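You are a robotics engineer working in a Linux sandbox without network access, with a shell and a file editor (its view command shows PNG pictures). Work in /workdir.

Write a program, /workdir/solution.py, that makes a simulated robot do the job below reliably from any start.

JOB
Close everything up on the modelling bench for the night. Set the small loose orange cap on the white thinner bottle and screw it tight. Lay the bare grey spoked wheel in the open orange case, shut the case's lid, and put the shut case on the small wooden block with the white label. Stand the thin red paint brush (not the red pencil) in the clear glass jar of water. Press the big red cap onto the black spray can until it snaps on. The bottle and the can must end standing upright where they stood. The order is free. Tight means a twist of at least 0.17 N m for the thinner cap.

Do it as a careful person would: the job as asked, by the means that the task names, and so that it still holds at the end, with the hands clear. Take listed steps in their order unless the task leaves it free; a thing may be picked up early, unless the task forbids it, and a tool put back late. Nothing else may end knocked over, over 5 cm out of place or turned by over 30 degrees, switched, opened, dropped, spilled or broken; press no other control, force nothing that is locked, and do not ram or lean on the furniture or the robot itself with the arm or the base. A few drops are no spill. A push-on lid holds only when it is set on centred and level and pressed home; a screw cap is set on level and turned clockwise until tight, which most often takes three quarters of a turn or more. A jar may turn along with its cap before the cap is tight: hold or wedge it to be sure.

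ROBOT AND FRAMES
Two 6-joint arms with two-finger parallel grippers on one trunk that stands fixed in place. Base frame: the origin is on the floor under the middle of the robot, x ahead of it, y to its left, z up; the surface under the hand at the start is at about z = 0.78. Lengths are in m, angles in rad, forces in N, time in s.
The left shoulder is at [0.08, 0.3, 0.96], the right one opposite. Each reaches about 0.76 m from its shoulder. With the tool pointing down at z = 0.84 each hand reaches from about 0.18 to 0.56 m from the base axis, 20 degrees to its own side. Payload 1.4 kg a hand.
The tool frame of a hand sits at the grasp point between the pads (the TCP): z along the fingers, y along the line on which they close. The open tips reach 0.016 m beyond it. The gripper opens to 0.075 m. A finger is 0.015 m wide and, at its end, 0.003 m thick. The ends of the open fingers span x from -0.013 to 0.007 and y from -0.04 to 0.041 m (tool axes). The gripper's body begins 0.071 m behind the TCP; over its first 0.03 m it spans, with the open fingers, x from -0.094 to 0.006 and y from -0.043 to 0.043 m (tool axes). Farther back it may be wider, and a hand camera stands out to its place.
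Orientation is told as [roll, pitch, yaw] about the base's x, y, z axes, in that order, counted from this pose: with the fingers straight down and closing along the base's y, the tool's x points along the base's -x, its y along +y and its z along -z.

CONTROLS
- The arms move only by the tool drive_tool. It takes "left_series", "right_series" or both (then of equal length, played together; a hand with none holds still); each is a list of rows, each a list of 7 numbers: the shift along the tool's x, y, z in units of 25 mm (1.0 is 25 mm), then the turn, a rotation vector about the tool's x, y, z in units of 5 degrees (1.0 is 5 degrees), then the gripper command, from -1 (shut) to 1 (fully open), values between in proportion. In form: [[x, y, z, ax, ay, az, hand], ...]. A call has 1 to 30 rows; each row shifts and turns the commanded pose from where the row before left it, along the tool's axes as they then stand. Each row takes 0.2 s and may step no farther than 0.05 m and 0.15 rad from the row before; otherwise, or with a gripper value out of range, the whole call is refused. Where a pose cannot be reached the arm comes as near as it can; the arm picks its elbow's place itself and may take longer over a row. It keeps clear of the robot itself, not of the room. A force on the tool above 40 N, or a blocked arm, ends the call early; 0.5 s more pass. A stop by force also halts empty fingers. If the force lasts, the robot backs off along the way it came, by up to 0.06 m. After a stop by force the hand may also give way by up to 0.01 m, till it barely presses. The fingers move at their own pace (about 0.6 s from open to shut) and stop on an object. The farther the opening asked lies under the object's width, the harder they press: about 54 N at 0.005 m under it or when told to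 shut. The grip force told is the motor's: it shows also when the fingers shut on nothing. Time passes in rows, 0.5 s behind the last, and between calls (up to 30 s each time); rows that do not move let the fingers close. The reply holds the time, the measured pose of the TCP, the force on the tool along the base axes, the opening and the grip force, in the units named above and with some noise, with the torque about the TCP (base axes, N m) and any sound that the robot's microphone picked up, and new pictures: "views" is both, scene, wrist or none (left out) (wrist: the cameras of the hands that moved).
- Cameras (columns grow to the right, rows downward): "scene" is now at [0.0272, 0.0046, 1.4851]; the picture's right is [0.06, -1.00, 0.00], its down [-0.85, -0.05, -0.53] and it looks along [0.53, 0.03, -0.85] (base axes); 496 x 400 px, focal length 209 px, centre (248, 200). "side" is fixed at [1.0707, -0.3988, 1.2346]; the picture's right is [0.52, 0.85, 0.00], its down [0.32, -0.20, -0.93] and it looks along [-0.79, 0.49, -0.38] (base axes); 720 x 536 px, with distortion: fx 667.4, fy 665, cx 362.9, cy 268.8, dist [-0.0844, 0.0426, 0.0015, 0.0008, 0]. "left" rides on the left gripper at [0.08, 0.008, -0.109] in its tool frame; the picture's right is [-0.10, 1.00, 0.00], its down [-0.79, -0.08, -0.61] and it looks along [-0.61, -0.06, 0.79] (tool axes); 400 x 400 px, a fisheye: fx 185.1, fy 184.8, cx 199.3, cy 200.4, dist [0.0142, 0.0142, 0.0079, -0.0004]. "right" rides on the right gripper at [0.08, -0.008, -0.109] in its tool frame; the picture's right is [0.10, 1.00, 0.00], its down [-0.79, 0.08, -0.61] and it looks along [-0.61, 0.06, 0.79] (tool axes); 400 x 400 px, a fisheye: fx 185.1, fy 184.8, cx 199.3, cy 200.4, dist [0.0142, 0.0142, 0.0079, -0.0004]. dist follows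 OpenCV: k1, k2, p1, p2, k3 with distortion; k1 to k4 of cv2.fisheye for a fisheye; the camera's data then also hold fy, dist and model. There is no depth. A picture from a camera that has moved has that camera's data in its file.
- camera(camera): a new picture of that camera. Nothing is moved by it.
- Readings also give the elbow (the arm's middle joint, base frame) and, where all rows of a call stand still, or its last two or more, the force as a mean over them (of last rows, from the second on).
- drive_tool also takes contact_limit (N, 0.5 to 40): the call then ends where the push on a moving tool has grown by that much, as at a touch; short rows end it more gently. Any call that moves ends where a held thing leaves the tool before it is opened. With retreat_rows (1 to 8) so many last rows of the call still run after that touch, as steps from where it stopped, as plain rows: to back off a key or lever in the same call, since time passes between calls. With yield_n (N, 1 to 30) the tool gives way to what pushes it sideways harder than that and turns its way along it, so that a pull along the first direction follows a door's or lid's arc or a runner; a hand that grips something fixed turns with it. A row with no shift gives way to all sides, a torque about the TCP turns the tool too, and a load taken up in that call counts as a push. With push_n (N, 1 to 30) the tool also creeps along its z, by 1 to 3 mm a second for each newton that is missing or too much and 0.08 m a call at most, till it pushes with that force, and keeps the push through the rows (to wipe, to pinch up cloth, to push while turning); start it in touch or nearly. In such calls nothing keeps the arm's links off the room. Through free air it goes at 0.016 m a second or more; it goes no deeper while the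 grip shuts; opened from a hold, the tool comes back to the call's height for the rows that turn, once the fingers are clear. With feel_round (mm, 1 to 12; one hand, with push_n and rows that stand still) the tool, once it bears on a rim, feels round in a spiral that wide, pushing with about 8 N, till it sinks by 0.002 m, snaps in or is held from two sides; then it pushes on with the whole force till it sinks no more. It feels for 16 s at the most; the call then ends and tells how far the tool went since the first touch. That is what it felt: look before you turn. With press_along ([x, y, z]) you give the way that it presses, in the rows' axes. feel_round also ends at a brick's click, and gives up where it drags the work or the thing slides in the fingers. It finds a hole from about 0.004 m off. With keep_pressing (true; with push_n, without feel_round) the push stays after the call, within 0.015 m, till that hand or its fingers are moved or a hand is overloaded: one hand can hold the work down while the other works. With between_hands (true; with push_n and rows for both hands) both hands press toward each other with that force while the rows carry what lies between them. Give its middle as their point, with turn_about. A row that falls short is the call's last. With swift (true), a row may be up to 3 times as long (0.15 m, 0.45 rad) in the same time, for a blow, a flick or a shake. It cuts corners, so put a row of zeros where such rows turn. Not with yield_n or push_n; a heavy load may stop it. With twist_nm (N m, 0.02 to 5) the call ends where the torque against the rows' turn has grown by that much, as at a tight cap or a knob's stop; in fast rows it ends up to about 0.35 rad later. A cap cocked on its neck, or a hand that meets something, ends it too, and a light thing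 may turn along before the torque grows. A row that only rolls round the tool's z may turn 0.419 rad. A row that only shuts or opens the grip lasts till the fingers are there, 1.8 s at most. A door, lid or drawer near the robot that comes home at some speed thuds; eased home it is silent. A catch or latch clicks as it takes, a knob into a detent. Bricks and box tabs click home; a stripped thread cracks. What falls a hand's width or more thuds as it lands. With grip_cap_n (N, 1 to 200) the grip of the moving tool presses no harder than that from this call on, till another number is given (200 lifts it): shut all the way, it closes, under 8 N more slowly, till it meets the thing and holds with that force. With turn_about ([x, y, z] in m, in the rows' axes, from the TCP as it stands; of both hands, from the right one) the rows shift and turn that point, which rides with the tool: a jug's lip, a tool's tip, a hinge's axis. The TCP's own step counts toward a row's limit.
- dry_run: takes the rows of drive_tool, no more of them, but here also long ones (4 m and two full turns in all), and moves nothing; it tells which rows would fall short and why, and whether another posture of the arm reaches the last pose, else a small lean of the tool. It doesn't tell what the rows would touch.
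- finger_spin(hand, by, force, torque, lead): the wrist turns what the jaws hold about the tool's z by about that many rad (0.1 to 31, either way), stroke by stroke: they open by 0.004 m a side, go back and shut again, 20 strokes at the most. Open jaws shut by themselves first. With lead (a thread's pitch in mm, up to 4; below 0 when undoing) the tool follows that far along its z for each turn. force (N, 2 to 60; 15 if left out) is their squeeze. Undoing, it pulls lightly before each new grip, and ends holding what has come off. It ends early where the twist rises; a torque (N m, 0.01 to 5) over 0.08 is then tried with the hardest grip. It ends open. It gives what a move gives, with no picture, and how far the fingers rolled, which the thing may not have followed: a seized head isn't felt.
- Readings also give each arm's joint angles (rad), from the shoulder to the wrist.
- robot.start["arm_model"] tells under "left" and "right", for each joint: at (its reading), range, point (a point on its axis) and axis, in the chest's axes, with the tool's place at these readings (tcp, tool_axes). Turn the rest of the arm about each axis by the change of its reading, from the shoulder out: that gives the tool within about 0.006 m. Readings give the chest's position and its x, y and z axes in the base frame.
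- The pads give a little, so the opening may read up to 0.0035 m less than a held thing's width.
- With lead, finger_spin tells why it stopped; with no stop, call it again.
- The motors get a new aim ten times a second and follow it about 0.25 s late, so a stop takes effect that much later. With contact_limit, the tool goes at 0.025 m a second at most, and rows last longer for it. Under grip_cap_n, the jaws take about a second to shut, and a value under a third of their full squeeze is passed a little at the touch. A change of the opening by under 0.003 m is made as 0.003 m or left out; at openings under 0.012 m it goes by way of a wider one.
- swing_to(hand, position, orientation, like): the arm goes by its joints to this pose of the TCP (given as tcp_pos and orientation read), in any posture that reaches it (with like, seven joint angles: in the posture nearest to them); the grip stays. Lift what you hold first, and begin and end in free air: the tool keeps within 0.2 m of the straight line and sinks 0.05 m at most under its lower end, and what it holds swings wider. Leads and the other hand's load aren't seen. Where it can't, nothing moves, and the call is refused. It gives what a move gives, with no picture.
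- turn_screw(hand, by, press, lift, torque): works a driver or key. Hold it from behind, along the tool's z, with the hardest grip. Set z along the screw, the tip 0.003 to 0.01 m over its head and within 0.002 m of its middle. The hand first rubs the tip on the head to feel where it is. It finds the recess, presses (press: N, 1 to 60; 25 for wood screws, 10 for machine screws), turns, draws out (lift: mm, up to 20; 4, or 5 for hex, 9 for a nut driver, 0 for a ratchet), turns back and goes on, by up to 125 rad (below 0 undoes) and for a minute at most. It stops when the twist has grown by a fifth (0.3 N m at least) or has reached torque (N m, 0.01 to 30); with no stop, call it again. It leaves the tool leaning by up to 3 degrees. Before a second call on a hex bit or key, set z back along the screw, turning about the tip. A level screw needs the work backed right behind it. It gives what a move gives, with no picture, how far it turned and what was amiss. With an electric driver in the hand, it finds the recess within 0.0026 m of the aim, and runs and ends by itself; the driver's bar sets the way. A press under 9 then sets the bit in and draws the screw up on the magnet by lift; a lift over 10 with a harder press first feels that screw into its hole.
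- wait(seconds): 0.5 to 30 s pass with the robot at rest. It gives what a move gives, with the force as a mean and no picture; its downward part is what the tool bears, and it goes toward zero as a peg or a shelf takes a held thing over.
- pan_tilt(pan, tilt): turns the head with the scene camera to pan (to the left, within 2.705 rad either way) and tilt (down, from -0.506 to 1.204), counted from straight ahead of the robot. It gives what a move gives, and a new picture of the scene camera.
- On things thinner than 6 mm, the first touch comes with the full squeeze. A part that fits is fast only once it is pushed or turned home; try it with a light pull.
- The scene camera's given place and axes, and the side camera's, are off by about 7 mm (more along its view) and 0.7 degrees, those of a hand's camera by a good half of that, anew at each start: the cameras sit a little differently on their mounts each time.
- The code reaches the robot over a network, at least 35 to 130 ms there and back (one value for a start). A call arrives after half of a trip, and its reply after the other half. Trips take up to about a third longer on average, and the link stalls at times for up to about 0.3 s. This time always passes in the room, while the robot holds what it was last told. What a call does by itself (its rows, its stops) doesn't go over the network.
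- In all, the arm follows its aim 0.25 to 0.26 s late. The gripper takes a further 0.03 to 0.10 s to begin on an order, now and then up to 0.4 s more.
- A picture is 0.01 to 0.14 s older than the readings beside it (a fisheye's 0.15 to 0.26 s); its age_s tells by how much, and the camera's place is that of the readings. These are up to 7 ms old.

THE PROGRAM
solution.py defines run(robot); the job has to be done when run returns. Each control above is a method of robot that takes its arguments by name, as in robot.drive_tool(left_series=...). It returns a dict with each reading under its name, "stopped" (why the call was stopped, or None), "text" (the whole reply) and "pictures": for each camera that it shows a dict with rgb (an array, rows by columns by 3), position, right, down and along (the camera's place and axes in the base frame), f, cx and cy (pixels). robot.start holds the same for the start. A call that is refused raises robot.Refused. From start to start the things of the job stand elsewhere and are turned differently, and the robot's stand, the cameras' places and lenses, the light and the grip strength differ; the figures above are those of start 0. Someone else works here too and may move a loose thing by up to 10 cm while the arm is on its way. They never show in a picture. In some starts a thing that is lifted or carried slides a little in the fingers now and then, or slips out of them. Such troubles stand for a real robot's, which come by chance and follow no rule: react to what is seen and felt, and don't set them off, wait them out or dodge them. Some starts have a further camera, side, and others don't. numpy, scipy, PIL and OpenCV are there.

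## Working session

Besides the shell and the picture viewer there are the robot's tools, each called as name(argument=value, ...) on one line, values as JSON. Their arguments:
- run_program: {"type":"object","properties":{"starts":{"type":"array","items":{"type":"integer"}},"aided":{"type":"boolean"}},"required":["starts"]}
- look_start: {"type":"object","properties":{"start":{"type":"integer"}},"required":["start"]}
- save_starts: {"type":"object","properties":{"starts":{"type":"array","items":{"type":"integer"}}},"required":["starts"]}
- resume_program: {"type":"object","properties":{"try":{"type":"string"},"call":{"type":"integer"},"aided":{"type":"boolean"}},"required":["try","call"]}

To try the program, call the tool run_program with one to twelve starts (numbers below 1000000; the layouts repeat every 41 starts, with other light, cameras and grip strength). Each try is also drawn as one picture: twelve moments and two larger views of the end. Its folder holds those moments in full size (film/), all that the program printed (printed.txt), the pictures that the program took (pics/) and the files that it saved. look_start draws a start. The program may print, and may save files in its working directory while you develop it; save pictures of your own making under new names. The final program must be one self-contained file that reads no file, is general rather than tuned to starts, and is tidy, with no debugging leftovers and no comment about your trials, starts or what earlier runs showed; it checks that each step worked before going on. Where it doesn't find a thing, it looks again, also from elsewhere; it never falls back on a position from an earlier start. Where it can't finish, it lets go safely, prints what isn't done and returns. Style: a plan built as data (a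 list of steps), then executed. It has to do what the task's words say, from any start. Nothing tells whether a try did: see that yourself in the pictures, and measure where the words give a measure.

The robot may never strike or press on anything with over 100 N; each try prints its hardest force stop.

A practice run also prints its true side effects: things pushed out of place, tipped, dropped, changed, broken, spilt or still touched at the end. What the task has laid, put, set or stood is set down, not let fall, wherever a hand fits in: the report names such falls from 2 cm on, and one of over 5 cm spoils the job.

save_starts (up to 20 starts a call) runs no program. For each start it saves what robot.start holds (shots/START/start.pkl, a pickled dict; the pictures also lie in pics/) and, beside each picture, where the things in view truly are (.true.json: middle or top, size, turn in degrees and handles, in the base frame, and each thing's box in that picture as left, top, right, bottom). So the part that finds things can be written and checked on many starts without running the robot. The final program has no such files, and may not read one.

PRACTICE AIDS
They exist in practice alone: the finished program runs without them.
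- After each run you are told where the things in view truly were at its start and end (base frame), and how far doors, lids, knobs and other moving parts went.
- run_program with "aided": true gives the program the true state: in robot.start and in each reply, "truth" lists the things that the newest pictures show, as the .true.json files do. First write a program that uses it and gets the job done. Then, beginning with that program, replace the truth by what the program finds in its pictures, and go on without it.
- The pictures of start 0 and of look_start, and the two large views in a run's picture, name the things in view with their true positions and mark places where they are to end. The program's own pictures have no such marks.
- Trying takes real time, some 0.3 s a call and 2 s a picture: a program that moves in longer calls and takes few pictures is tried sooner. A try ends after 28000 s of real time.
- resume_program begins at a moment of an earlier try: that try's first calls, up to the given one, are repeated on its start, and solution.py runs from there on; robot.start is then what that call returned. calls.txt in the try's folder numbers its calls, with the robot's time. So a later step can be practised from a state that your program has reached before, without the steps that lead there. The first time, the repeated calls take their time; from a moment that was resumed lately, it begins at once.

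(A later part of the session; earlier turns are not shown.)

run_program(starts=[43,44,45,46,48,49,50,51,54,55,57,58], aided=true)

```text
start 43: the program ran to its end; ended at 606 s after 329 calls; force stops 0; side effects: case tipped; picture: runs/026_start43/film.png
truly, at the start (base frame, m): thinner bottle middle [0.481, -0.086, 0.838], turned -99.0 degrees; grey spoked wheel middle [0.349, -0.173, 0.787], turned -91.0 degrees; parts case top [0.359, -0.044, 0.782], turned -2.0 degrees; parts case lid middle [0.361, -0.003, 0.839], turned to 100.0 degrees (shut 0.0, open 115.0); orange parts case middle [0.359, -0.044, 0.792], turned -2.0 degrees; wooden display base middle [0.53, 0.048, 0.79], turned -25.0 degrees; red paint brush middle [0.402, 0.256, 0.783], turned 87.0 degrees; rinsing jar middle [0.616, 0.203, 0.822], turned 37.0 degrees; spray can middle [0.329, 0.236, 0.869], turned -127.0 degrees; lid middle [0.5, 0.31, 0.806], turned -90.0 degrees; thinner cap middle [0.46, -0.17, 0.787], turned -90.0 degrees; timer dial middle [0.575, -0.285, 0.828], turned to 0.0 degrees (shut 0.0, open 355.0); kitchen timer middle [0.575, -0.285, 0.797], turned -90.0 degrees; steel parts dish middle [0.595, -0.405, 0.801], turned -90.0 degrees; black computer mouse middle [0.63, -0.169, 0.801], turned -87.0 degrees; instruction sheet middle [0.36, -0.57, 0.78], its own corners [[0.267, -0.725, 0.78], [0.474, -0.71, 0.78], [0.453, -0.415, 0.78], [0.246, -0.43, 0.781]], 100% lying open
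truly, at the end (base frame, m): thinner bottle middle [0.487, -0.088, 0.838], turned -97.0 degrees; grey spoked wheel middle [0.542, 0.046, 0.809], turned 153.0 degrees; parts case top [0.536, 0.047, 0.824], turned 155.0 degrees; parts case lid middle [0.535, 0.045, 0.8], turned to -0.0 degrees (shut 0.0, open 115.0); orange parts case middle [0.536, 0.047, 0.814], turned 155.0 degrees; wooden display base middle [0.53, 0.048, 0.79], turned -25.0 degrees; red paint brush middle [0.636, 0.199, 0.856], turned 170.0 degrees; rinsing jar middle [0.616, 0.203, 0.822], turned 37.0 degrees; spray can middle [0.328, 0.236, 0.869], turned -127.0 degrees; instruction sheet middle [0.36, -0.57, 0.78], its own corners [[0.267, -0.725, 0.78], [0.474, -0.71, 0.78], [0.453, -0.415, 0.78], [0.246, -0.43, 0.781]], 100% lying open; lid middle [0.328, 0.236, 0.953], turned -85.0 degrees; tweezer leg middle [0.537, -0.609, 0.784], turned to -0.0 degrees (shut 0.0, open 6.0); steel tweezers middle [0.543, -0.617, 0.784], turned -90.0 degrees; wooden stirrer middle [0.557, 0.655, 0.781], turned -88.0 degrees; yellow paint brush middle [0.592, 0.641, 0.782], turned -96.0 degrees; pencil middle [0.6, -0.525, 0.784], turned -2.0 degrees
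truly, parts that move: parts case lid turns from 0 (shut) to 115 (open) degrees: 100 at the start, -0 to 100.1 on the way, -0 at the end; timer dial turns from 0 (shut) to 355 (open) degrees: 0 at the start, 0 to 0 on the way, 0 at the end; right mouse button turns from 0 (shut) to 2 (open) degrees: -0 at the start, -0 to -0 on the way, -0 at the end; tweezer leg turns from 0 (shut) to 6 (open) degrees: -0 at the start, -0 to -0 on the way, -0 at the end; left mouse button turns from 0 (shut) to 2 (open) degrees: -0 at the start, -0 to -0 on the way, -0 at the end; scroll wheel turns from 0 (shut) to 360 (open) degrees: 0 at the start, 0 to 0 on the way, 0 at the end; lamp head turns from -25 (shut) to 45 (open) degrees: 0 at the start, 0 to 0 on the way, 0 at the end
Trouble in the step to put the case on the block: stopped in row 7 (left hand): the held thing left the tool; the commanded pose is now the measured one

start 44: the program ran to its end; ended at 594 s after 303 calls; force stops 0; side effects: none; picture: runs/026_start44/film.png
truly, at the start (base frame, m): thinner bottle middle [0.472, -0.153, 0.838], turned -60.0 degrees; grey spoked wheel middle [0.32, -0.221, 0.787], turned 12.0 degrees; parts case top [0.325, -0.073, 0.782], turned 1.0 degrees; parts case lid middle [0.324, -0.032, 0.839], turned to 100.0 degrees (shut 0.0, open 115.0); orange parts case middle [0.325, -0.073, 0.792], turned 1.0 degrees; wooden display base middle [0.508, -0.027, 0.789], turned -171.0 degrees; red paint brush middle [0.375, 0.231, 0.783], turned -95.0 degrees; rinsing jar middle [0.699, 0.161, 0.822], turned -97.0 degrees; spray can middle [0.467, 0.148, 0.869], turned 126.0 degrees; lid middle [0.5, 0.26, 0.806], turned -90.0 degrees; thinner cap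 middle [0.46, -0.22, 0.787], turned -90.0 degrees; timer dial middle [0.575, -0.335, 0.828], turned to 0.0 degrees (shut 0.0, open 355.0); kitchen timer middle [0.575, -0.335, 0.797], turned -90.0 degrees; black computer mouse middle [0.63, -0.219, 0.801], turned -87.0 degrees; steel parts dish middle [0.595, -0.455, 0.801], turned -90.0 degrees; right mouse button middle [0.656, -0.235, 0.81], turned to -0.0 degrees (shut 0.0, open 2.0)
truly, at the end (base frame, m): thinner bottle middle [0.478, -0.154, 0.838], turned -61.0 degrees; grey spoked wheel middle [0.511, -0.021, 0.805], turned 69.0 degrees; parts case top [0.509, -0.024, 0.798], turned 8.0 degrees; parts case lid middle [0.509, -0.025, 0.822], turned to -0.0 degrees (shut 0.0, open 115.0); orange parts case middle [0.509, -0.024, 0.808], turned 8.0 degrees; wooden display base middle [0.508, -0.027, 0.789], turned -171.0 degrees; red paint brush middle [0.714, 0.146, 0.856], turned 138.0 degrees; rinsing jar middle [0.699, 0.161, 0.822], turned -97.0 degrees; spray can middle [0.467, 0.148, 0.869], turned 126.0 degrees; instruction sheet middle [0.36, -0.62, 0.78], its own corners [[0.267, -0.775, 0.78], [0.474, -0.76, 0.78], [0.453, -0.465, 0.78], [0.246, -0.48, 0.781]], 100% lying open; tweezer leg middle [0.537, -0.659, 0.784], turned to -0.0 degrees (shut 0.0, open 6.0); steel tweezers middle [0.543, -0.667, 0.784], turned -90.0 degrees; wooden stirrer middle [0.557, 0.605, 0.781], turned -88.0 degrees; yellow paint brush middle [0.592, 0.591, 0.782], turned -96.0 degrees; pencil middle [0.6, -0.575, 0.784], turned -2.0 degrees; steel parts dish middle [0.595, -0.455, 0.801], turned -90.0 degrees
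truly, parts that move: parts case lid turns from 0 (shut) to 115 (open) degrees: 100 at the start, -0 to 100.4 on the way, -0 at the end; timer dial turns from 0 (shut) to 355 (open) degrees: 0 at the start, 0 to 0 on the way, 0 at the end; right mouse button turns from 0 (shut) to 2 (open) degrees: -0 at the start, -0 to -0 on the way, -0 at the end; left mouse button turns from 0 (shut) to 2 (open) degrees: -0 at the start, -0 to -0 on the way, -0 at the end; tweezer leg turns from 0 (shut) to 6 (open) degrees: -0 at the start, -0 to -0 on the way, -0 at the end; scroll wheel turns from 0 (shut) to 360 (open) degrees: 0 at the start, 0 to 0 on the way, 0 at the end; lamp head turns from -25 (shut) to 45 (open) degrees: 0 at the start, 0 to 0 on the way, 0 at the end
Trouble in the step to stand the brush in the jar: the brush is not where it was

start 45: the program ran to its end; ended at 649 s after 350 calls; force stops 0; side effects: none; picture: runs/026_start45/film.png
truly, at the start (base frame, m): thinner bottle middle [0.426, -0.108, 0.838], turned 92.0 degrees; grey spoked wheel middle [0.312, -0.105, 0.787], turned 10.0 degrees; parts case top [0.341, -0.002, 0.782], turned 135.0 degrees; parts case lid middle [0.312, -0.031, 0.839], turned to 100.0 degrees (shut 0.0, open 115.0); orange parts case middle [0.341, -0.002, 0.792], turned 135.0 degrees; wooden display base middle [0.498, 0.006, 0.789], turned -112.0 degrees; red paint brush middle [0.387, 0.262, 0.783], turned -97.0 degrees; rinsing jar middle [0.614, 0.204, 0.822], turned -82.0 degrees; spray can middle [0.482, 0.21, 0.869], turned -72.0 degrees; lid middle [0.5, 0.31, 0.806], turned -90.0 degrees; thinner cap middle [0.46, -0.17, 0.787], turned -90.0 degrees; timer dial middle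 [0.575, -0.285, 0.828], turned to 0.0 degrees (shut 0.0, open 355.0); kitchen timer middle [0.575, -0.285, 0.797], turned -90.0 degrees; steel parts dish middle [0.595, -0.405, 0.801], turned -90.0 degrees; black computer mouse middle [0.63, -0.169, 0.801], turned -87.0 degrees; instruction sheet middle [0.36, -0.57, 0.78], its own corners [[0.267, -0.725, 0.78], [0.474, -0.71, 0.78], [0.453, -0.415, 0.78], [0.246, -0.43, 0.781]], 100% lying open
truly, at the end (base frame, m): thinner bottle middle [0.43, -0.11, 0.838], turned 90.0 degrees; grey spoked wheel middle [0.501, 0.007, 0.806], turned -141.0 degrees; parts case top [0.499, 0.006, 0.799], turned 159.0 degrees; parts case lid middle [0.5, 0.007, 0.822], turned to -0.0 degrees (shut 0.0, open 115.0); orange parts case middle [0.499, 0.006, 0.809], turned 159.0 degrees; wooden display base middle [0.498, 0.006, 0.789], turned -112.0 degrees; red paint brush middle [0.625, 0.186, 0.856], turned 121.0 degrees; rinsing jar middle [0.614, 0.204, 0.822], turned -82.0 degrees; spray can middle [0.482, 0.21, 0.869], turned -71.0 degrees; instruction sheet middle [0.36, -0.57, 0.78], its own corners [[0.267, -0.725, 0.78], [0.474, -0.71, 0.78], [0.453, -0.415, 0.78], [0.246, -0.43, 0.781]], 100% lying open; tweezer leg middle [0.537, -0.609, 0.784], turned to -0.0 degrees (shut 0.0, open 6.0); steel tweezers middle [0.543, -0.617, 0.784], turned -90.0 degrees; wooden stirrer middle [0.557, 0.655, 0.781], turned -88.0 degrees; yellow paint brush middle [0.592, 0.641, 0.782], turned -96.0 degrees; pencil middle [0.6, -0.525, 0.784], turned -2.0 degrees; lid middle [0.482, 0.21, 0.953], turned -30.0 degrees
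truly, parts that move: parts case lid turns from 0 (shut) to 115 (open) degrees: 100 at the start, -0 to 100.1 on the way, -0 at the end; timer dial turns from 0 (shut) to 355 (open) degrees: 0 at the start, 0 to 0 on the way, 0 at the end; right mouse button turns from 0 (shut) to 2 (open) degrees: -0 at the start, -0 to -0 on the way, -0 at the end; tweezer leg turns from 0 (shut) to 6 (open) degrees: -0 at the start, -0 to -0 on the way, -0 at the end; left mouse button turns from 0 (shut) to 2 (open) degrees: -0 at the start, -0 to -0 on the way, -0 at the end; scroll wheel turns from 0 (shut) to 360 (open) degrees: 0 at the start, 0 to 0 on the way, 0 at the end; lamp head turns from -25 (shut) to 45 (open) degrees: 0 at the start, 0 to 0 on the way, 0 at the end
Trouble in the step to stand the brush in the jar: the brush is not where it was

start 46: the program ran to its end; ended at 446 s after 229 calls; force stops 0; side effects: none; picture: runs/026_start46/film.png
truly, at the start (base frame, m): thinner bottle middle [0.334, -0.187, 0.838], turned 109.0 degrees; grey spoked wheel middle [0.382, -0.336, 0.787], turned -120.0 degrees; parts case top [0.287, -0.102, 0.782], turned 12.0 degrees; parts case lid middle [0.278, -0.062, 0.839], turned to 100.0 degrees (shut 0.0, open 115.0); orange parts case middle [0.287, -0.102, 0.792], turned 12.0 degrees; wooden display base middle [0.503, -0.124, 0.789], turned -174.0 degrees; red paint brush middle [0.251, 0.187, 0.783], turned 82.0 degrees; rinsing jar middle [0.643, 0.07, 0.822], turned -179.0 degrees; spray can middle [0.429, 0.099, 0.869], turned -52.0 degrees; thinner cap middle [0.46, -0.27, 0.787], turned -90.0 degrees; lid middle [0.5, 0.21, 0.806], turned -90.0 degrees; timer dial middle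 [0.575, -0.385, 0.828], turned to 0.0 degrees (shut 0.0, open 355.0); kitchen timer middle [0.575, -0.385, 0.797], turned -90.0 degrees; black computer mouse middle [0.63, -0.269, 0.801], turned -87.0 degrees; right mouse button middle [0.656, -0.285, 0.81], turned to -0.0 degrees (shut 0.0, open 2.0); left mouse button middle [0.653, -0.25, 0.81], turned to -0.0 degrees (shut 0.0, open 2.0)
truly, at the end (base frame, m): thinner bottle middle [0.342, -0.186, 0.838], turned 109.0 degrees; grey spoked wheel middle [0.504, -0.123, 0.806], turned -104.0 degrees; parts case top [0.504, -0.124, 0.799], turned -83.0 degrees; parts case lid middle [0.503, -0.124, 0.822], turned to -0.0 degrees (shut 0.0, open 115.0); orange parts case middle [0.504, -0.124, 0.809], turned -83.0 degrees; wooden display base middle [0.503, -0.124, 0.789], turned -174.0 degrees; red paint brush middle [0.659, 0.057, 0.857], turned 139.0 degrees; rinsing jar middle [0.643, 0.07, 0.822], turned -179.0 degrees; spray can middle [0.429, 0.099, 0.869], turned -52.0 degrees; instruction sheet middle [0.36, -0.67, 0.78], its own corners [[0.267, -0.825, 0.78], [0.474, -0.81, 0.78], [0.453, -0.515, 0.78], [0.246, -0.53, 0.781]], 100% lying open; wooden stirrer middle [0.557, 0.555, 0.781], turned -88.0 degrees; tweezer leg middle [0.537, -0.709, 0.784], turned to -0.0 degrees (shut 0.0, open 6.0); yellow paint brush middle [0.592, 0.541, 0.782], turned -96.0 degrees; steel parts dish middle [0.595, -0.505, 0.801], turned -90.0 degrees; pencil middle [0.6, -0.625, 0.784], turned -2.0 degrees; thinner cap middle [0.342, -0.186, 0.892], turned 9.0 degrees
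truly, parts that move: parts case lid turns from 0 (shut) to 115 (open) degrees: 100 at the start, -0 to 100 on the way, -0 at the end; timer dial turns from 0 (shut) to 355 (open) degrees: 0 at the start, 0 to 0 on the way, 0 at the end; right mouse button turns from 0 (shut) to 2 (open) degrees: -0 at the start, -0 to -0 on the way, -0 at the end; left mouse button turns from 0 (shut) to 2 (open) degrees: -0 at the start, -0 to -0 on the way, -0 at the end; tweezer leg turns from 0 (shut) to 6 (open) degrees: -0 at the start, -0 to -0 on the way, -0 at the end; scroll wheel turns from 0 (shut) to 360 (open) degrees: 0 at the start, 0 to 0 on the way, 0 at the end; lamp head turns from -25 (shut) to 45 (open) degrees: 0 at the start, 0 to 0 on the way, 0 at the end

start 48: the program ran to its end; ended at 533 s after 290 calls; force stops 0; side effects: none; picture: runs/026_start48/film.png
truly, at the start (base frame, m): thinner bottle middle [0.487, -0.112, 0.838], turned -145.0 degrees; grey spoked wheel middle [0.314, -0.115, 0.787], turned -81.0 degrees; parts case top [0.344, -0.015, 0.782], turned -47.0 degrees; parts case lid middle [0.374, 0.013, 0.839], turned to 100.0 degrees (shut 0.0, open 115.0); orange parts case middle [0.344, -0.015, 0.792], turned -47.0 degrees; wooden display base middle [0.567, 0.012, 0.79], turned 69.0 degrees; red paint brush middle [0.503, 0.35, 0.783], turned 0.0 degrees; rinsing jar middle [0.708, 0.166, 0.822], turned 13.0 degrees; spray can middle [0.476, 0.167, 0.869], turned -141.0 degrees; thinner cap middle [0.51, -0.22, 0.787], turned -90.0 degrees; lid middle [0.55, 0.26, 0.806], turned -90.0 degrees; timer dial middle [0.625, -0.335, 0.828], turned to 0.0 degrees (shut 0.0, open 355.0); kitchen timer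 middle [0.625, -0.335, 0.797], turned -90.0 degrees; steel parts dish middle [0.645, -0.455, 0.801], turned -90.0 degrees; black computer mouse middle [0.68, -0.219, 0.801], turned -87.0 degrees; right mouse button middle [0.706, -0.235, 0.81], turned to -0.0 degrees (shut 0.0, open 2.0)
truly, at the end (base frame, m): thinner bottle middle [0.485, -0.113, 0.838], turned -153.0 degrees; grey spoked wheel middle [0.579, 0.006, 0.808], turned -43.0 degrees; parts case top [0.582, 0.006, 0.801], turned -21.0 degrees; parts case lid middle [0.58, 0.004, 0.825], turned to 0.1 degrees (shut 0.0, open 115.0); orange parts case middle [0.581, 0.006, 0.811], turned -21.0 degrees; wooden display base middle [0.567, 0.012, 0.79], turned 69.0 degrees; red paint brush middle [0.723, 0.152, 0.856], turned 138.0 degrees; rinsing jar middle [0.708, 0.166, 0.822], turned 13.0 degrees; spray can middle [0.475, 0.167, 0.869], turned -141.0 degrees; instruction sheet middle [0.41, -0.62, 0.78], its own corners [[0.317, -0.775, 0.78], [0.524, -0.76, 0.78], [0.503, -0.465, 0.78], [0.296, -0.48, 0.781]], 100% lying open; tweezer leg middle [0.587, -0.659, 0.784], turned to -0.0 degrees (shut 0.0, open 6.0); wooden stirrer middle [0.607, 0.605, 0.781], turned -88.0 degrees
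truly, parts that move: parts case lid turns from 0 (shut) to 115 (open) degrees: 100 at the start, -0 to 100 on the way, 0.1 at the end; timer dial turns from 0 (shut) to 355 (open) degrees: 0 at the start, 0 to 0 on the way, 0 at the end; right mouse button turns from 0 (shut) to 2 (open) degrees: -0 at the start, -0 to -0 on the way, -0 at the end; left mouse button turns from 0 (shut) to 2 (open) degrees: -0 at the start, -0 to -0 on the way, -0 at the end; tweezer leg turns from 0 (shut) to 6 (open) degrees: -0 at the start, -0 to -0 on the way, -0 at the end; scroll wheel turns from 0 (shut) to 360 (open) degrees: 0 at the start, 0 to 0 on the way, 0 at the end; lamp head turns from -25 (shut) to 45 (open) degrees: 0 at the start, 0 to 0 on the way, 0 at the end

start 49: the program ran to its end; ended at 528 s after 290 calls; force stops 0; side effects: none; picture: runs/026_start49/film.png
truly, at the start (base frame, m): thinner bottle middle [0.501, -0.206, 0.838], turned -52.0 degrees; grey spoked wheel middle [0.325, -0.286, 0.787], turned 89.0 degrees; parts case top [0.391, -0.168, 0.782], turned 125.0 degrees; parts case lid middle [0.357, -0.192, 0.839], turned to 100.0 degrees (shut 0.0, open 115.0); orange parts case middle [0.391, -0.168, 0.792], turned 125.0 degrees; wooden display base middle [0.584, -0.083, 0.79], turned -4.0 degrees; red paint brush middle [0.325, 0.127, 0.783], turned -49.0 degrees; rinsing jar middle [0.711, 0.107, 0.822], turned -29.0 degrees; spray can middle [0.538, 0.123, 0.869], turned -15.0 degrees; thinner cap middle [0.51, -0.27, 0.787], turned -90.0 degrees; lid middle [0.55, 0.21, 0.806], turned -90.0 degrees; timer dial middle [0.625, -0.385, 0.828], turned to 0.0 degrees (shut 0.0, open 355.0); kitchen timer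 middle [0.625, -0.385, 0.797], turned -90.0 degrees; black computer mouse middle [0.68, -0.269, 0.801], turned -87.0 degrees; right mouse button middle [0.706, -0.285, 0.81], turned to -0.0 degrees (shut 0.0, open 2.0); left mouse button middle [0.703, -0.25, 0.81], turned to -0.0 degrees (shut 0.0, open 2.0)
truly, at the end (base frame, m): thinner bottle middle [0.506, -0.206, 0.838], turned -54.0 degrees; grey spoked wheel middle [0.589, -0.084, 0.807], turned -103.0 degrees; parts case top [0.59, -0.082, 0.8], turned 177.0 degrees; parts case lid middle [0.589, -0.081, 0.823], turned to -0.0 degrees (shut 0.0, open 115.0); orange parts case middle [0.59, -0.082, 0.81], turned 177.0 degrees; wooden display base middle [0.584, -0.083, 0.79], turned -4.0 degrees; red paint brush middle [0.729, 0.098, 0.856], turned 155.0 degrees; rinsing jar middle [0.711, 0.107, 0.822], turned -29.0 degrees; spray can middle [0.538, 0.124, 0.869], turned -15.0 degrees; instruction sheet middle [0.41, -0.67, 0.78], its own corners [[0.317, -0.825, 0.78], [0.524, -0.81, 0.78], [0.503, -0.515, 0.78], [0.296, -0.53, 0.781]], 100% lying open; tweezer leg middle [0.587, -0.709, 0.784], turned to -0.0 degrees (shut 0.0, open 6.0); wooden stirrer middle [0.607, 0.555, 0.781], turned -88.0 degrees
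truly, parts that move: parts case lid turns from 0 (shut) to 115 (open) degrees: 100 at the start, -0 to 100 on the way, -0 at the end; timer dial turns from 0 (shut) to 355 (open) degrees: 0 at the start, 0 to 0 on the way, 0 at the end; right mouse button turns from 0 (shut) to 2 (open) degrees: -0 at the start, -0 to -0 on the way, -0 at the end; left mouse button turns from 0 (shut) to 2 (open) degrees: -0 at the start, -0 to -0 on the way, -0 at the end; tweezer leg turns from 0 (shut) to 6 (open) degrees: -0 at the start, -0 to -0 on the way, -0 at the end; scroll wheel turns from 0 (shut) to 360 (open) degrees: 0 at the start, 0 to 0 on the way, 0 at the end; lamp head turns from -25 (shut) to 45 (open) degrees: 0 at the start, 0 to 0 on the way, 0 at the end

start 50: the program ran to its end; ended at 453 s after 243 calls; force stops 0; side effects: none; picture: runs/026_start50/film.png
truly, at the start (base frame, m): thinner bottle middle [0.381, -0.037, 0.838], turned -145.0 degrees; grey spoked wheel middle [0.309, -0.213, 0.787], turned -18.0 degrees; parts case top [0.3, 0.059, 0.782], turned 70.0 degrees; parts case lid middle [0.261, 0.073, 0.839], turned to 100.0 degrees (shut 0.0, open 115.0); orange parts case middle [0.3, 0.059, 0.792], turned 70.0 degrees; wooden display base middle [0.518, 0.029, 0.79], turned -32.0 degrees; red paint brush middle [0.343, 0.238, 0.783], turned -137.0 degrees; rinsing jar middle [0.61, 0.2, 0.822], turned -90.0 degrees; spray can middle [0.475, 0.17, 0.869], turned -90.0 degrees; lid middle [0.5, 0.26, 0.806], turned -90.0 degrees; thinner cap middle [0.46, -0.22, 0.787], turned -90.0 degrees; timer dial middle [0.575, -0.335, 0.828], turned to 0.0 degrees (shut 0.0, open 355.0); kitchen timer middle [0.575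, -0.335, 0.797], turned -90.0 degrees; black computer mouse middle [0.63, -0.219, 0.801], turned -87.0 degrees; steel parts dish middle [0.595, -0.455, 0.801], turned -90.0 degrees; right mouse button middle [0.656, -0.235, 0.81], turned to -0.0 degrees (shut 0.0, open 2.0)
truly, at the end (base frame, m): thinner bottle middle [0.388, -0.039, 0.838], turned -145.0 degrees; grey spoked wheel middle [0.519, 0.028, 0.808], turned -69.0 degrees; parts case top [0.521, 0.031, 0.801], turned 59.0 degrees; parts case lid middle [0.522, 0.03, 0.824], turned to -0.0 degrees (shut 0.0, open 115.0); orange parts case middle [0.521, 0.031, 0.811], turned 59.0 degrees; wooden display base middle [0.518, 0.029, 0.79], turned -32.0 degrees; red paint brush middle [0.625, 0.186, 0.856], turned 138.0 degrees; rinsing jar middle [0.61, 0.2, 0.822], turned -90.0 degrees; spray can middle [0.475, 0.17, 0.869], turned -90.0 degrees; instruction sheet middle [0.36, -0.62, 0.78], its own corners [[0.267, -0.775, 0.78], [0.474, -0.76, 0.78], [0.453, -0.465, 0.78], [0.246, -0.48, 0.781]], 100% lying open; tweezer leg middle [0.537, -0.659, 0.784], turned to -0.0 degrees (shut 0.0, open 6.0); steel tweezers middle [0.543, -0.667, 0.784], turned -90.0 degrees; wooden stirrer middle [0.557, 0.605, 0.781], turned -88.0 degrees; pencil middle [0.6, -0.575, 0.784], turned -2.0 degrees; steel parts dish middle [0.595, -0.455, 0.801], turned -90.0 degrees; yellow paint brush middle [0.592, 0.591, 0.782], turned -96.0 degrees
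truly, parts that move: parts case lid turns from 0 (shut) to 115 (open) degrees: 100 at the start, -0 to 100.1 on the way, -0 at the end; timer dial turns from 0 (shut) to 355 (open) degrees: 0 at the start, 0 to 0 on the way, 0 at the end; right mouse button turns from 0 (shut) to 2 (open) degrees: -0 at the start, -0 to -0 on the way, -0 at the end; left mouse button turns from 0 (shut) to 2 (open) degrees: -0 at the start, -0 to -0 on the way, -0 at the end; tweezer leg turns from 0 (shut) to 6 (open) degrees: -0 at the start, -0 to -0 on the way, -0 at the end; lamp head turns from -25 (shut) to 45 (open) degrees: 0 at the start, 0 to 0 on the way, 0 at the end

start 51: the program ran to its end; ended at 448 s after 243 calls; force stops 0; side effects: none; picture: runs/026_start51/film.png
truly, at the start (base frame, m): thinner bottle middle [0.4, -0.107, 0.838], turned -92.0 degrees; grey spoked wheel middle [0.308, -0.244, 0.787], turned 56.0 degrees; parts case top [0.323, 0.08, 0.782], turned -46.0 degrees; parts case lid middle [0.353, 0.109, 0.839], turned to 100.0 degrees (shut 0.0, open 115.0); orange parts case middle [0.323, 0.08, 0.792], turned -46.0 degrees; wooden display base middle [0.538, -0.081, 0.79], turned 177.0 degrees; red paint brush middle [0.368, 0.207, 0.783], turned -166.0 degrees; rinsing jar middle [0.644, 0.074, 0.822], turned 63.0 degrees; spray can middle [0.476, 0.102, 0.869], turned -97.0 degrees; thinner cap middle [0.46, -0.27, 0.787], turned -90.0 degrees; lid middle [0.5, 0.21, 0.806], turned -90.0 degrees; timer dial middle [0.575, -0.385, 0.828], turned to 0.0 degrees (shut 0.0, open 355.0); kitchen timer middle [0.575, -0.385, 0.797], turned -90.0 degrees; black computer mouse middle [0.63, -0.269, 0.801], turned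 -87.0 degrees; right mouse button middle [0.656, -0.285, 0.81], turned to -0.0 degrees (shut 0.0, open 2.0); left mouse button middle [0.653, -0.25, 0.81], turned to -0.0 degrees (shut 0.0, open 2.0)
truly, at the end (base frame, m): thinner bottle middle [0.402, -0.108, 0.838], turned -93.0 degrees; grey spoked wheel middle [0.541, -0.08, 0.808], turned -177.0 degrees; parts case top [0.54, -0.079, 0.801], turned 87.0 degrees; parts case lid middle [0.541, -0.079, 0.825], turned to 0.6 degrees (shut 0.0, open 115.0); orange parts case middle [0.54, -0.079, 0.811], turned 87.0 degrees; wooden display base middle [0.538, -0.081, 0.79], turned 177.0 degrees; red paint brush middle [0.657, 0.058, 0.857], turned 130.0 degrees; rinsing jar middle [0.644, 0.074, 0.822], turned 63.0 degrees; spray can middle [0.476, 0.103, 0.869], turned -96.0 degrees; instruction sheet middle [0.36, -0.67, 0.78], its own corners [[0.267, -0.825, 0.78], [0.474, -0.81, 0.78], [0.453, -0.515, 0.78], [0.246, -0.53, 0.781]], 100% lying open; wooden stirrer middle [0.557, 0.555, 0.781], turned -88.0 degrees; tweezer leg middle [0.537, -0.709, 0.784], turned to -0.0 degrees (shut 0.0, open 6.0); yellow paint brush middle [0.592, 0.541, 0.782], turned -96.0 degrees; pencil middle [0.6, -0.625, 0.784], turned -2.0 degrees; steel parts dish middle [0.595, -0.505, 0.801], turned -90.0 degrees; timer dial middle [0.575, -0.385, 0.828], turned to 0.0 degrees (shut 0.0, open 355.0)
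truly, parts that move: parts case lid turns from 0 (shut) to 115 (open) degrees: 100 at the start, -0 to 100.1 on the way, 0.6 at the end; timer dial turns from 0 (shut) to 355 (open) degrees: 0 at the start, 0 to 0 on the way, 0 at the end; right mouse button turns from 0 (shut) to 2 (open) degrees: -0 at the start, -0 to -0 on the way, -0 at the end; left mouse button turns from 0 (shut) to 2 (open) degrees: -0 at the start, -0 to -0 on the way, -0 at the end; tweezer leg turns from 0 (shut) to 6 (open) degrees: -0 at the start, -0 to -0 on the way, -0 at the end; scroll wheel turns from 0 (shut) to 360 (open) degrees: 0 at the start, 0 to 0 on the way, 0 at the end; lamp head turns from -25 (shut) to 45 (open) degrees: 0 at the start, 0 to 0 on the way, 0 at the end

start 54: the program ran to its end; ended at 972 s after 533 calls; force stops 0; side effects: none; picture: runs/026_start54/film.png
truly, at the start (base frame, m): thinner bottle middle [0.488, -0.141, 0.838], turned 71.0 degrees; grey spoked wheel middle [0.324, -0.153, 0.787], turned 112.0 degrees; parts case top [0.335, 0.004, 0.782], turned 5.0 degrees; parts case lid middle [0.332, 0.045, 0.839], turned to 100.0 degrees (shut 0.0, open 115.0); orange parts case middle [0.335, 0.004, 0.792], turned 5.0 degrees; wooden display base middle [0.525, 0.01, 0.789], turned 0.0 degrees; red paint brush middle [0.318, 0.203, 0.783], turned -63.0 degrees; rinsing jar middle [0.669, 0.151, 0.822], turned 23.0 degrees; spray can middle [0.459, 0.136, 0.869], turned -164.0 degrees; lid middle [0.5, 0.26, 0.806], turned -90.0 degrees; thinner cap middle [0.46, -0.22, 0.787], turned -90.0 degrees; timer dial middle [0.575, -0.335, 0.828], turned to 0.0 degrees (shut 0.0, open 355.0); kitchen timer middle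 [0.575, -0.335, 0.797], turned -90.0 degrees; black computer mouse middle [0.63, -0.219, 0.801], turned -87.0 degrees; steel parts dish middle [0.595, -0.455, 0.801], turned -90.0 degrees; left mouse button middle [0.653, -0.2, 0.81], turned to -0.0 degrees (shut 0.0, open 2.0)
truly, at the end (base frame, m): thinner bottle middle [0.493, -0.145, 0.838], turned 67.0 degrees; grey spoked wheel middle [0.333, 0.008, 0.789], turned 85.0 degrees; parts case top [0.334, 0.006, 0.782], turned 4.0 degrees; parts case lid middle [0.334, 0.004, 0.806], turned to -0.0 degrees (shut 0.0, open 115.0); orange parts case middle [0.334, 0.006, 0.792], turned 4.0 degrees; wooden display base middle [0.525, 0.01, 0.789], turned 0.0 degrees; red paint brush middle [0.688, 0.16, 0.856], turned -145.0 degrees; rinsing jar middle [0.669, 0.151, 0.822], turned 23.0 degrees; spray can middle [0.459, 0.137, 0.869], turned -162.0 degrees; instruction sheet middle [0.36, -0.62, 0.78], its own corners [[0.267, -0.775, 0.78], [0.474, -0.76, 0.78], [0.453, -0.465, 0.78], [0.246, -0.48, 0.781]], 100% lying open; tweezer leg middle [0.537, -0.659, 0.784], turned to -0.0 degrees (shut 0.0, open 6.0); steel tweezers middle [0.543, -0.667, 0.784], turned -90.0 degrees; wooden stirrer middle [0.557, 0.605, 0.781], turned -88.0 degrees; yellow paint brush middle [0.592, 0.591, 0.782], turned -96.0 degrees; pencil middle [0.6, -0.575, 0.784], turned -2.0 degrees; steel parts dish middle [0.595, -0.455, 0.801], turned -90.0 degrees
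truly, parts that move: parts case lid turns from 0 (shut) to 115 (open) degrees: 100 at the start, -0 to 100.8 on the way, -0 at the end; timer dial turns from 0 (shut) to 355 (open) degrees: 0 at the start, 0 to 0 on the way, 0 at the end; left mouse button turns from 0 (shut) to 2 (open) degrees: -0 at the start, -0 to -0 on the way, -0 at the end; right mouse button turns from 0 (shut) to 2 (open) degrees: -0 at the start, -0 to -0 on the way, -0 at the end; tweezer leg turns from 0 (shut) to 6 (open) degrees: -0 at the start, -0 to -0 on the way, -0 at the end; nipper handle turns from 0 (shut) to 18 (open) degrees: -0 at the start, -0 to -0 on the way, -0 at the end; lamp head turns from -25 (shut) to 45 (open) degrees: 0 at the start, 0 to 0 on the way, 0 at the end; scroll wheel turns from 0 (shut) to 360 (open) degrees: 0 at the start, 0 to 0 on the way, 0 at the end
Trouble in the step to put the case on the block: the right hand does not get to the case
Trouble in the step to put the case on the block: the right hand does not get to the case
Trouble in the step to screw the orange cap tight: the cap is not between the fingers
Trouble in the step to put the case on the block: the right hand does not get to the case
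crash

start 55: the program ran to its end; ended at 459 s after 252 calls; force stops 0; side effects: none; picture: runs/026_start55/film.png
truly, at the start (base frame, m): thinner bottle middle [0.35, -0.146, 0.838], turned -156.0 degrees; grey spoked wheel middle [0.37, -0.293, 0.787], turned 112.0 degrees; parts case top [0.374, -0.035, 0.782], turned 75.0 degrees; parts case lid middle [0.334, -0.024, 0.839], turned to 100.0 degrees (shut 0.0, open 115.0); orange parts case middle [0.374, -0.035, 0.792], turned 75.0 degrees; wooden display base middle [0.492, 0.001, 0.789], turned -172.0 degrees; red paint brush middle [0.264, 0.216, 0.783], turned -83.0 degrees; rinsing jar middle [0.635, 0.152, 0.822], turned 139.0 degrees; spray can middle [0.41, 0.19, 0.869], turned 116.0 degrees; lid middle [0.5, 0.26, 0.806], turned -90.0 degrees; thinner cap middle [0.46, -0.22, 0.787], turned -90.0 degrees; timer dial middle [0.575, -0.335, 0.828], turned to 0.0 degrees (shut 0.0, open 355.0); kitchen timer middle [0.575, -0.335, 0.797], turned -90.0 degrees; black computer mouse middle [0.63, -0.219, 0.801], turned -87.0 degrees; steel parts dish middle [0.595, -0.455, 0.801], turned -90.0 degrees; right mouse button middle [0.656, -0.235, 0.81], turned to -0.0 degrees (shut 0.0, open 2.0)
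truly, at the end (base frame, m): thinner bottle middle [0.348, -0.145, 0.838], turned -156.0 degrees; grey spoked wheel middle [0.497, 0.003, 0.805], turned -149.0 degrees; parts case top [0.494, 0.0, 0.798], turned -173.0 degrees; parts case lid middle [0.494, 0.002, 0.822], turned to -0.0 degrees (shut 0.0, open 115.0); orange parts case middle [0.494, 0.0, 0.808], turned -173.0 degrees; wooden display base middle [0.492, 0.001, 0.789], turned -172.0 degrees; red paint brush middle [0.655, 0.152, 0.856], turned 171.0 degrees; rinsing jar middle [0.635, 0.152, 0.822], turned 139.0 degrees; spray can middle [0.41, 0.19, 0.869], turned 116.0 degrees; instruction sheet middle [0.36, -0.62, 0.78], its own corners [[0.267, -0.775, 0.78], [0.474, -0.76, 0.78], [0.453, -0.465, 0.78], [0.246, -0.48, 0.781]], 100% lying open; tweezer leg middle [0.537, -0.659, 0.784], turned to -0.0 degrees (shut 0.0, open 6.0); wooden stirrer middle [0.557, 0.605, 0.781], turned -88.0 degrees; yellow paint brush middle [0.592, 0.591, 0.782], turned -96.0 degrees; pencil middle [0.6, -0.575, 0.784], turned -2.0 degrees; lid middle [0.41, 0.19, 0.953], turned -6.0 degrees; steel parts dish middle [0.595, -0.455, 0.801], turned -90.0 degrees
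truly, parts that move: parts case lid turns from 0 (shut) to 115 (open) degrees: 100 at the start, -0 to 100.1 on the way, -0 at the end; timer dial turns from 0 (shut) to 355 (open) degrees: 0 at the start, 0 to 0 on the way, 0 at the end; right mouse button turns from 0 (shut) to 2 (open) degrees: -0 at the start, -0 to -0 on the way, -0 at the end; left mouse button turns from 0 (shut) to 2 (open) degrees: -0 at the start, -0 to -0 on the way, -0 at the end; tweezer leg turns from 0 (shut) to 6 (open) degrees: -0 at the start, -0 to -0 on the way, -0 at the end; scroll wheel turns from 0 (shut) to 360 (open) degrees: 0 at the start, 0 to 0 on the way, 0 at the end; lamp head turns from -25 (shut) to 45 (open) degrees: 0 at the start, 0 to 0 on the way, 0 at the end

start 57: the program ran to its end; ended at 483 s after 276 calls; force stops 0; side effects: none; picture: runs/026_start57/film.png
truly, at the start (base frame, m): thinner bottle middle [0.397, -0.215, 0.838], turned 173.0 degrees; grey spoked wheel middle [0.352, -0.136, 0.787], turned -126.0 degrees; parts case top [0.325, -0.013, 0.782], turned 16.0 degrees; parts case lid middle [0.314, 0.027, 0.839], turned to 100.0 degrees (shut 0.0, open 115.0); orange parts case middle [0.325, -0.013, 0.792], turned 16.0 degrees; wooden display base middle [0.47, -0.028, 0.789], turned 174.0 degrees; red paint brush middle [0.36, 0.361, 0.783], turned 142.0 degrees; rinsing jar middle [0.61, 0.25, 0.822], turned -90.0 degrees; spray can middle [0.436, 0.217, 0.869], turned 150.0 degrees; thinner cap middle [0.46, -0.17, 0.787], turned -90.0 degrees; timer dial middle [0.575, -0.285, 0.828], turned to 0.0 degrees (shut 0.0, open 355.0); kitchen timer middle [0.575, -0.285, 0.797], turned -90.0 degrees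; lid middle [0.5, 0.31, 0.806], turned -90.0 degrees; steel parts dish middle [0.595, -0.405, 0.801], turned -90.0 degrees; black computer mouse middle [0.63, -0.169, 0.801], turned -87.0 degrees; instruction sheet middle [0.36, -0.57, 0.78], its own corners [[0.267, -0.725, 0.78], [0.474, -0.71, 0.78], [0.453, -0.415, 0.78], [0.246, -0.43, 0.781]], 100% lying open
truly, at the end (base frame, m): thinner bottle middle [0.397, -0.215, 0.838], turned 172.0 degrees; grey spoked wheel middle [0.476, -0.028, 0.806], turned 87.0 degrees; parts case top [0.475, -0.024, 0.799], turned 85.0 degrees; parts case lid middle [0.476, -0.025, 0.822], turned to -0.0 degrees (shut 0.0, open 115.0); orange parts case middle [0.475, -0.025, 0.809], turned 85.0 degrees; wooden display base middle [0.47, -0.028, 0.789], turned 174.0 degrees; red paint brush middle [0.626, 0.237, 0.856], turned 148.0 degrees; rinsing jar middle [0.61, 0.25, 0.822], turned -90.0 degrees; spray can middle [0.436, 0.217, 0.869], turned 150.0 degrees; instruction sheet middle [0.36, -0.57, 0.78], its own corners [[0.267, -0.725, 0.78], [0.474, -0.71, 0.78], [0.453, -0.415, 0.78], [0.246, -0.43, 0.781]], 100% lying open; tweezer leg middle [0.537, -0.609, 0.784], turned to -0.0 degrees (shut 0.0, open 6.0); steel tweezers middle [0.543, -0.617, 0.784], turned -90.0 degrees; wooden stirrer middle [0.557, 0.655, 0.781], turned -88.0 degrees; lid middle [0.436, 0.217, 0.953], turned -31.0 degrees; thinner cap middle [0.397, -0.215, 0.892], turned -61.0 degrees; yellow paint brush middle [0.592, 0.641, 0.782], turned -96.0 degrees
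truly, parts that move: parts case lid turns from 0 (shut) to 115 (open) degrees: 100 at the start, -0 to 100.1 on the way, -0 at the end; timer dial turns from 0 (shut) to 355 (open) degrees: 0 at the start, 0 to 0 on the way, 0 at the end; right mouse button turns from 0 (shut) to 2 (open) degrees: -0 at the start, -0 to -0 on the way, -0 at the end; tweezer leg turns from 0 (shut) to 6 (open) degrees: -0 at the start, -0 to -0 on the way, -0 at the end; left mouse button turns from 0 (shut) to 2 (open) degrees: -0 at the start, -0 to -0 on the way, -0 at the end; scroll wheel turns from 0 (shut) to 360 (open) degrees: 0 at the start, 0 to 0 on the way, 0 at the end; lamp head turns from -25 (shut) to 45 (open) degrees: 0 at the start, 0 to 0 on the way, 0 at the end

start 58: the program ran to its end; ended at 609 s after 340 calls; force stops 0; side effects: case tipped; picture: runs/026_start58/film.png
truly, at the start (base frame, m): thinner bottle middle [0.426, -0.16, 0.838], turned 127.0 degrees; grey spoked wheel middle [0.274, -0.306, 0.787], turned -72.0 degrees; parts case top [0.307, -0.066, 0.782], turned 50.0 degrees; parts case lid middle [0.276, -0.039, 0.839], turned to 100.0 degrees (shut 0.0, open 115.0); orange parts case middle [0.307, -0.066, 0.792], turned 50.0 degrees; wooden display base middle [0.468, 0.013, 0.79], turned 89.0 degrees; red paint brush middle [0.325, 0.161, 0.783], turned -90.0 degrees; rinsing jar middle [0.56, 0.15, 0.822], turned -90.0 degrees; spray can middle [0.425, 0.12, 0.869], turned -90.0 degrees; thinner cap middle [0.41, -0.27, 0.787], turned -90.0 degrees; lid middle [0.45, 0.21, 0.806], turned -90.0 degrees; timer dial middle [0.525, -0.385, 0.828], turned to 0.0 degrees (shut 0.0, open 355.0); kitchen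 timer middle [0.525, -0.385, 0.797], turned -90.0 degrees; black computer mouse middle [0.58, -0.269, 0.801], turned -87.0 degrees; right mouse button middle [0.606, -0.285, 0.81], turned to -0.0 degrees (shut 0.0, open 2.0); left mouse button middle [0.603, -0.25, 0.81], turned to -0.0 degrees (shut 0.0, open 2.0)
truly, at the end (base frame, m): thinner bottle middle [0.426, -0.161, 0.838], turned 126.0 degrees; grey spoked wheel middle [0.297, -0.091, 0.787], turned -20.0 degrees; parts case top [0.47, 0.013, 0.823], turned 179.0 degrees; parts case lid middle [0.471, 0.012, 0.8], turned to -0.0 degrees (shut 0.0, open 115.0); orange parts case middle [0.47, 0.013, 0.813], turned 179.0 degrees; wooden display base middle [0.468, 0.013, 0.79], turned 89.0 degrees; red paint brush middle [0.576, 0.137, 0.856], turned 137.0 degrees; rinsing jar middle [0.56, 0.15, 0.822], turned -90.0 degrees; spray can middle [0.425, 0.12, 0.869], turned -90.0 degrees; instruction sheet middle [0.31, -0.67, 0.78], its own corners [[0.217, -0.825, 0.78], [0.424, -0.81, 0.78], [0.403, -0.515, 0.78], [0.196, -0.53, 0.781]], 100% lying open; wooden stirrer middle [0.507, 0.555, 0.781], turned -88.0 degrees; tweezer leg middle [0.487, -0.709, 0.784], turned to -0.0 degrees (shut 0.0, open 6.0); yellow paint brush middle [0.542, 0.541, 0.782], turned -96.0 degrees; steel parts dish middle [0.545, -0.505, 0.801], turned -90.0 degrees; pencil middle [0.55, -0.625, 0.784], turned -2.0 degrees; timer dial middle [0.525, -0.385, 0.828], turned to 0.0 degrees (shut 0.0, open 355.0)
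truly, parts that move: parts case lid turns from 0 (shut) to 115 (open) degrees: 100 at the start, -0 to 100 on the way, -0 at the end; timer dial turns from 0 (shut) to 355 (open) degrees: 0 at the start, 0 to 0 on the way, 0 at the end; right mouse button turns from 0 (shut) to 2 (open) degrees: -0 at the start, -0 to -0 on the way, -0 at the end; left mouse button turns from 0 (shut) to 2 (open) degrees: -0 at the start, -0 to -0 on the way, -0 at the end; scroll wheel turns from 0 (shut) to 360 (open) degrees: 0 at the start, 0 to 0 on the way, 0 at the end; tweezer leg turns from 0 (shut) to 6 (open) degrees: -0 at the start, -0 to -0 on the way, -0 at the end; lamp head turns from -25 (shut) to 45 (open) degrees: 0 at the start, 0 to 0 on the way, 0 at the end
Trouble in the step to put the case on the block: stopped in row 5 (right hand): the held thing left the tool; the commanded pose is now the measured one
```

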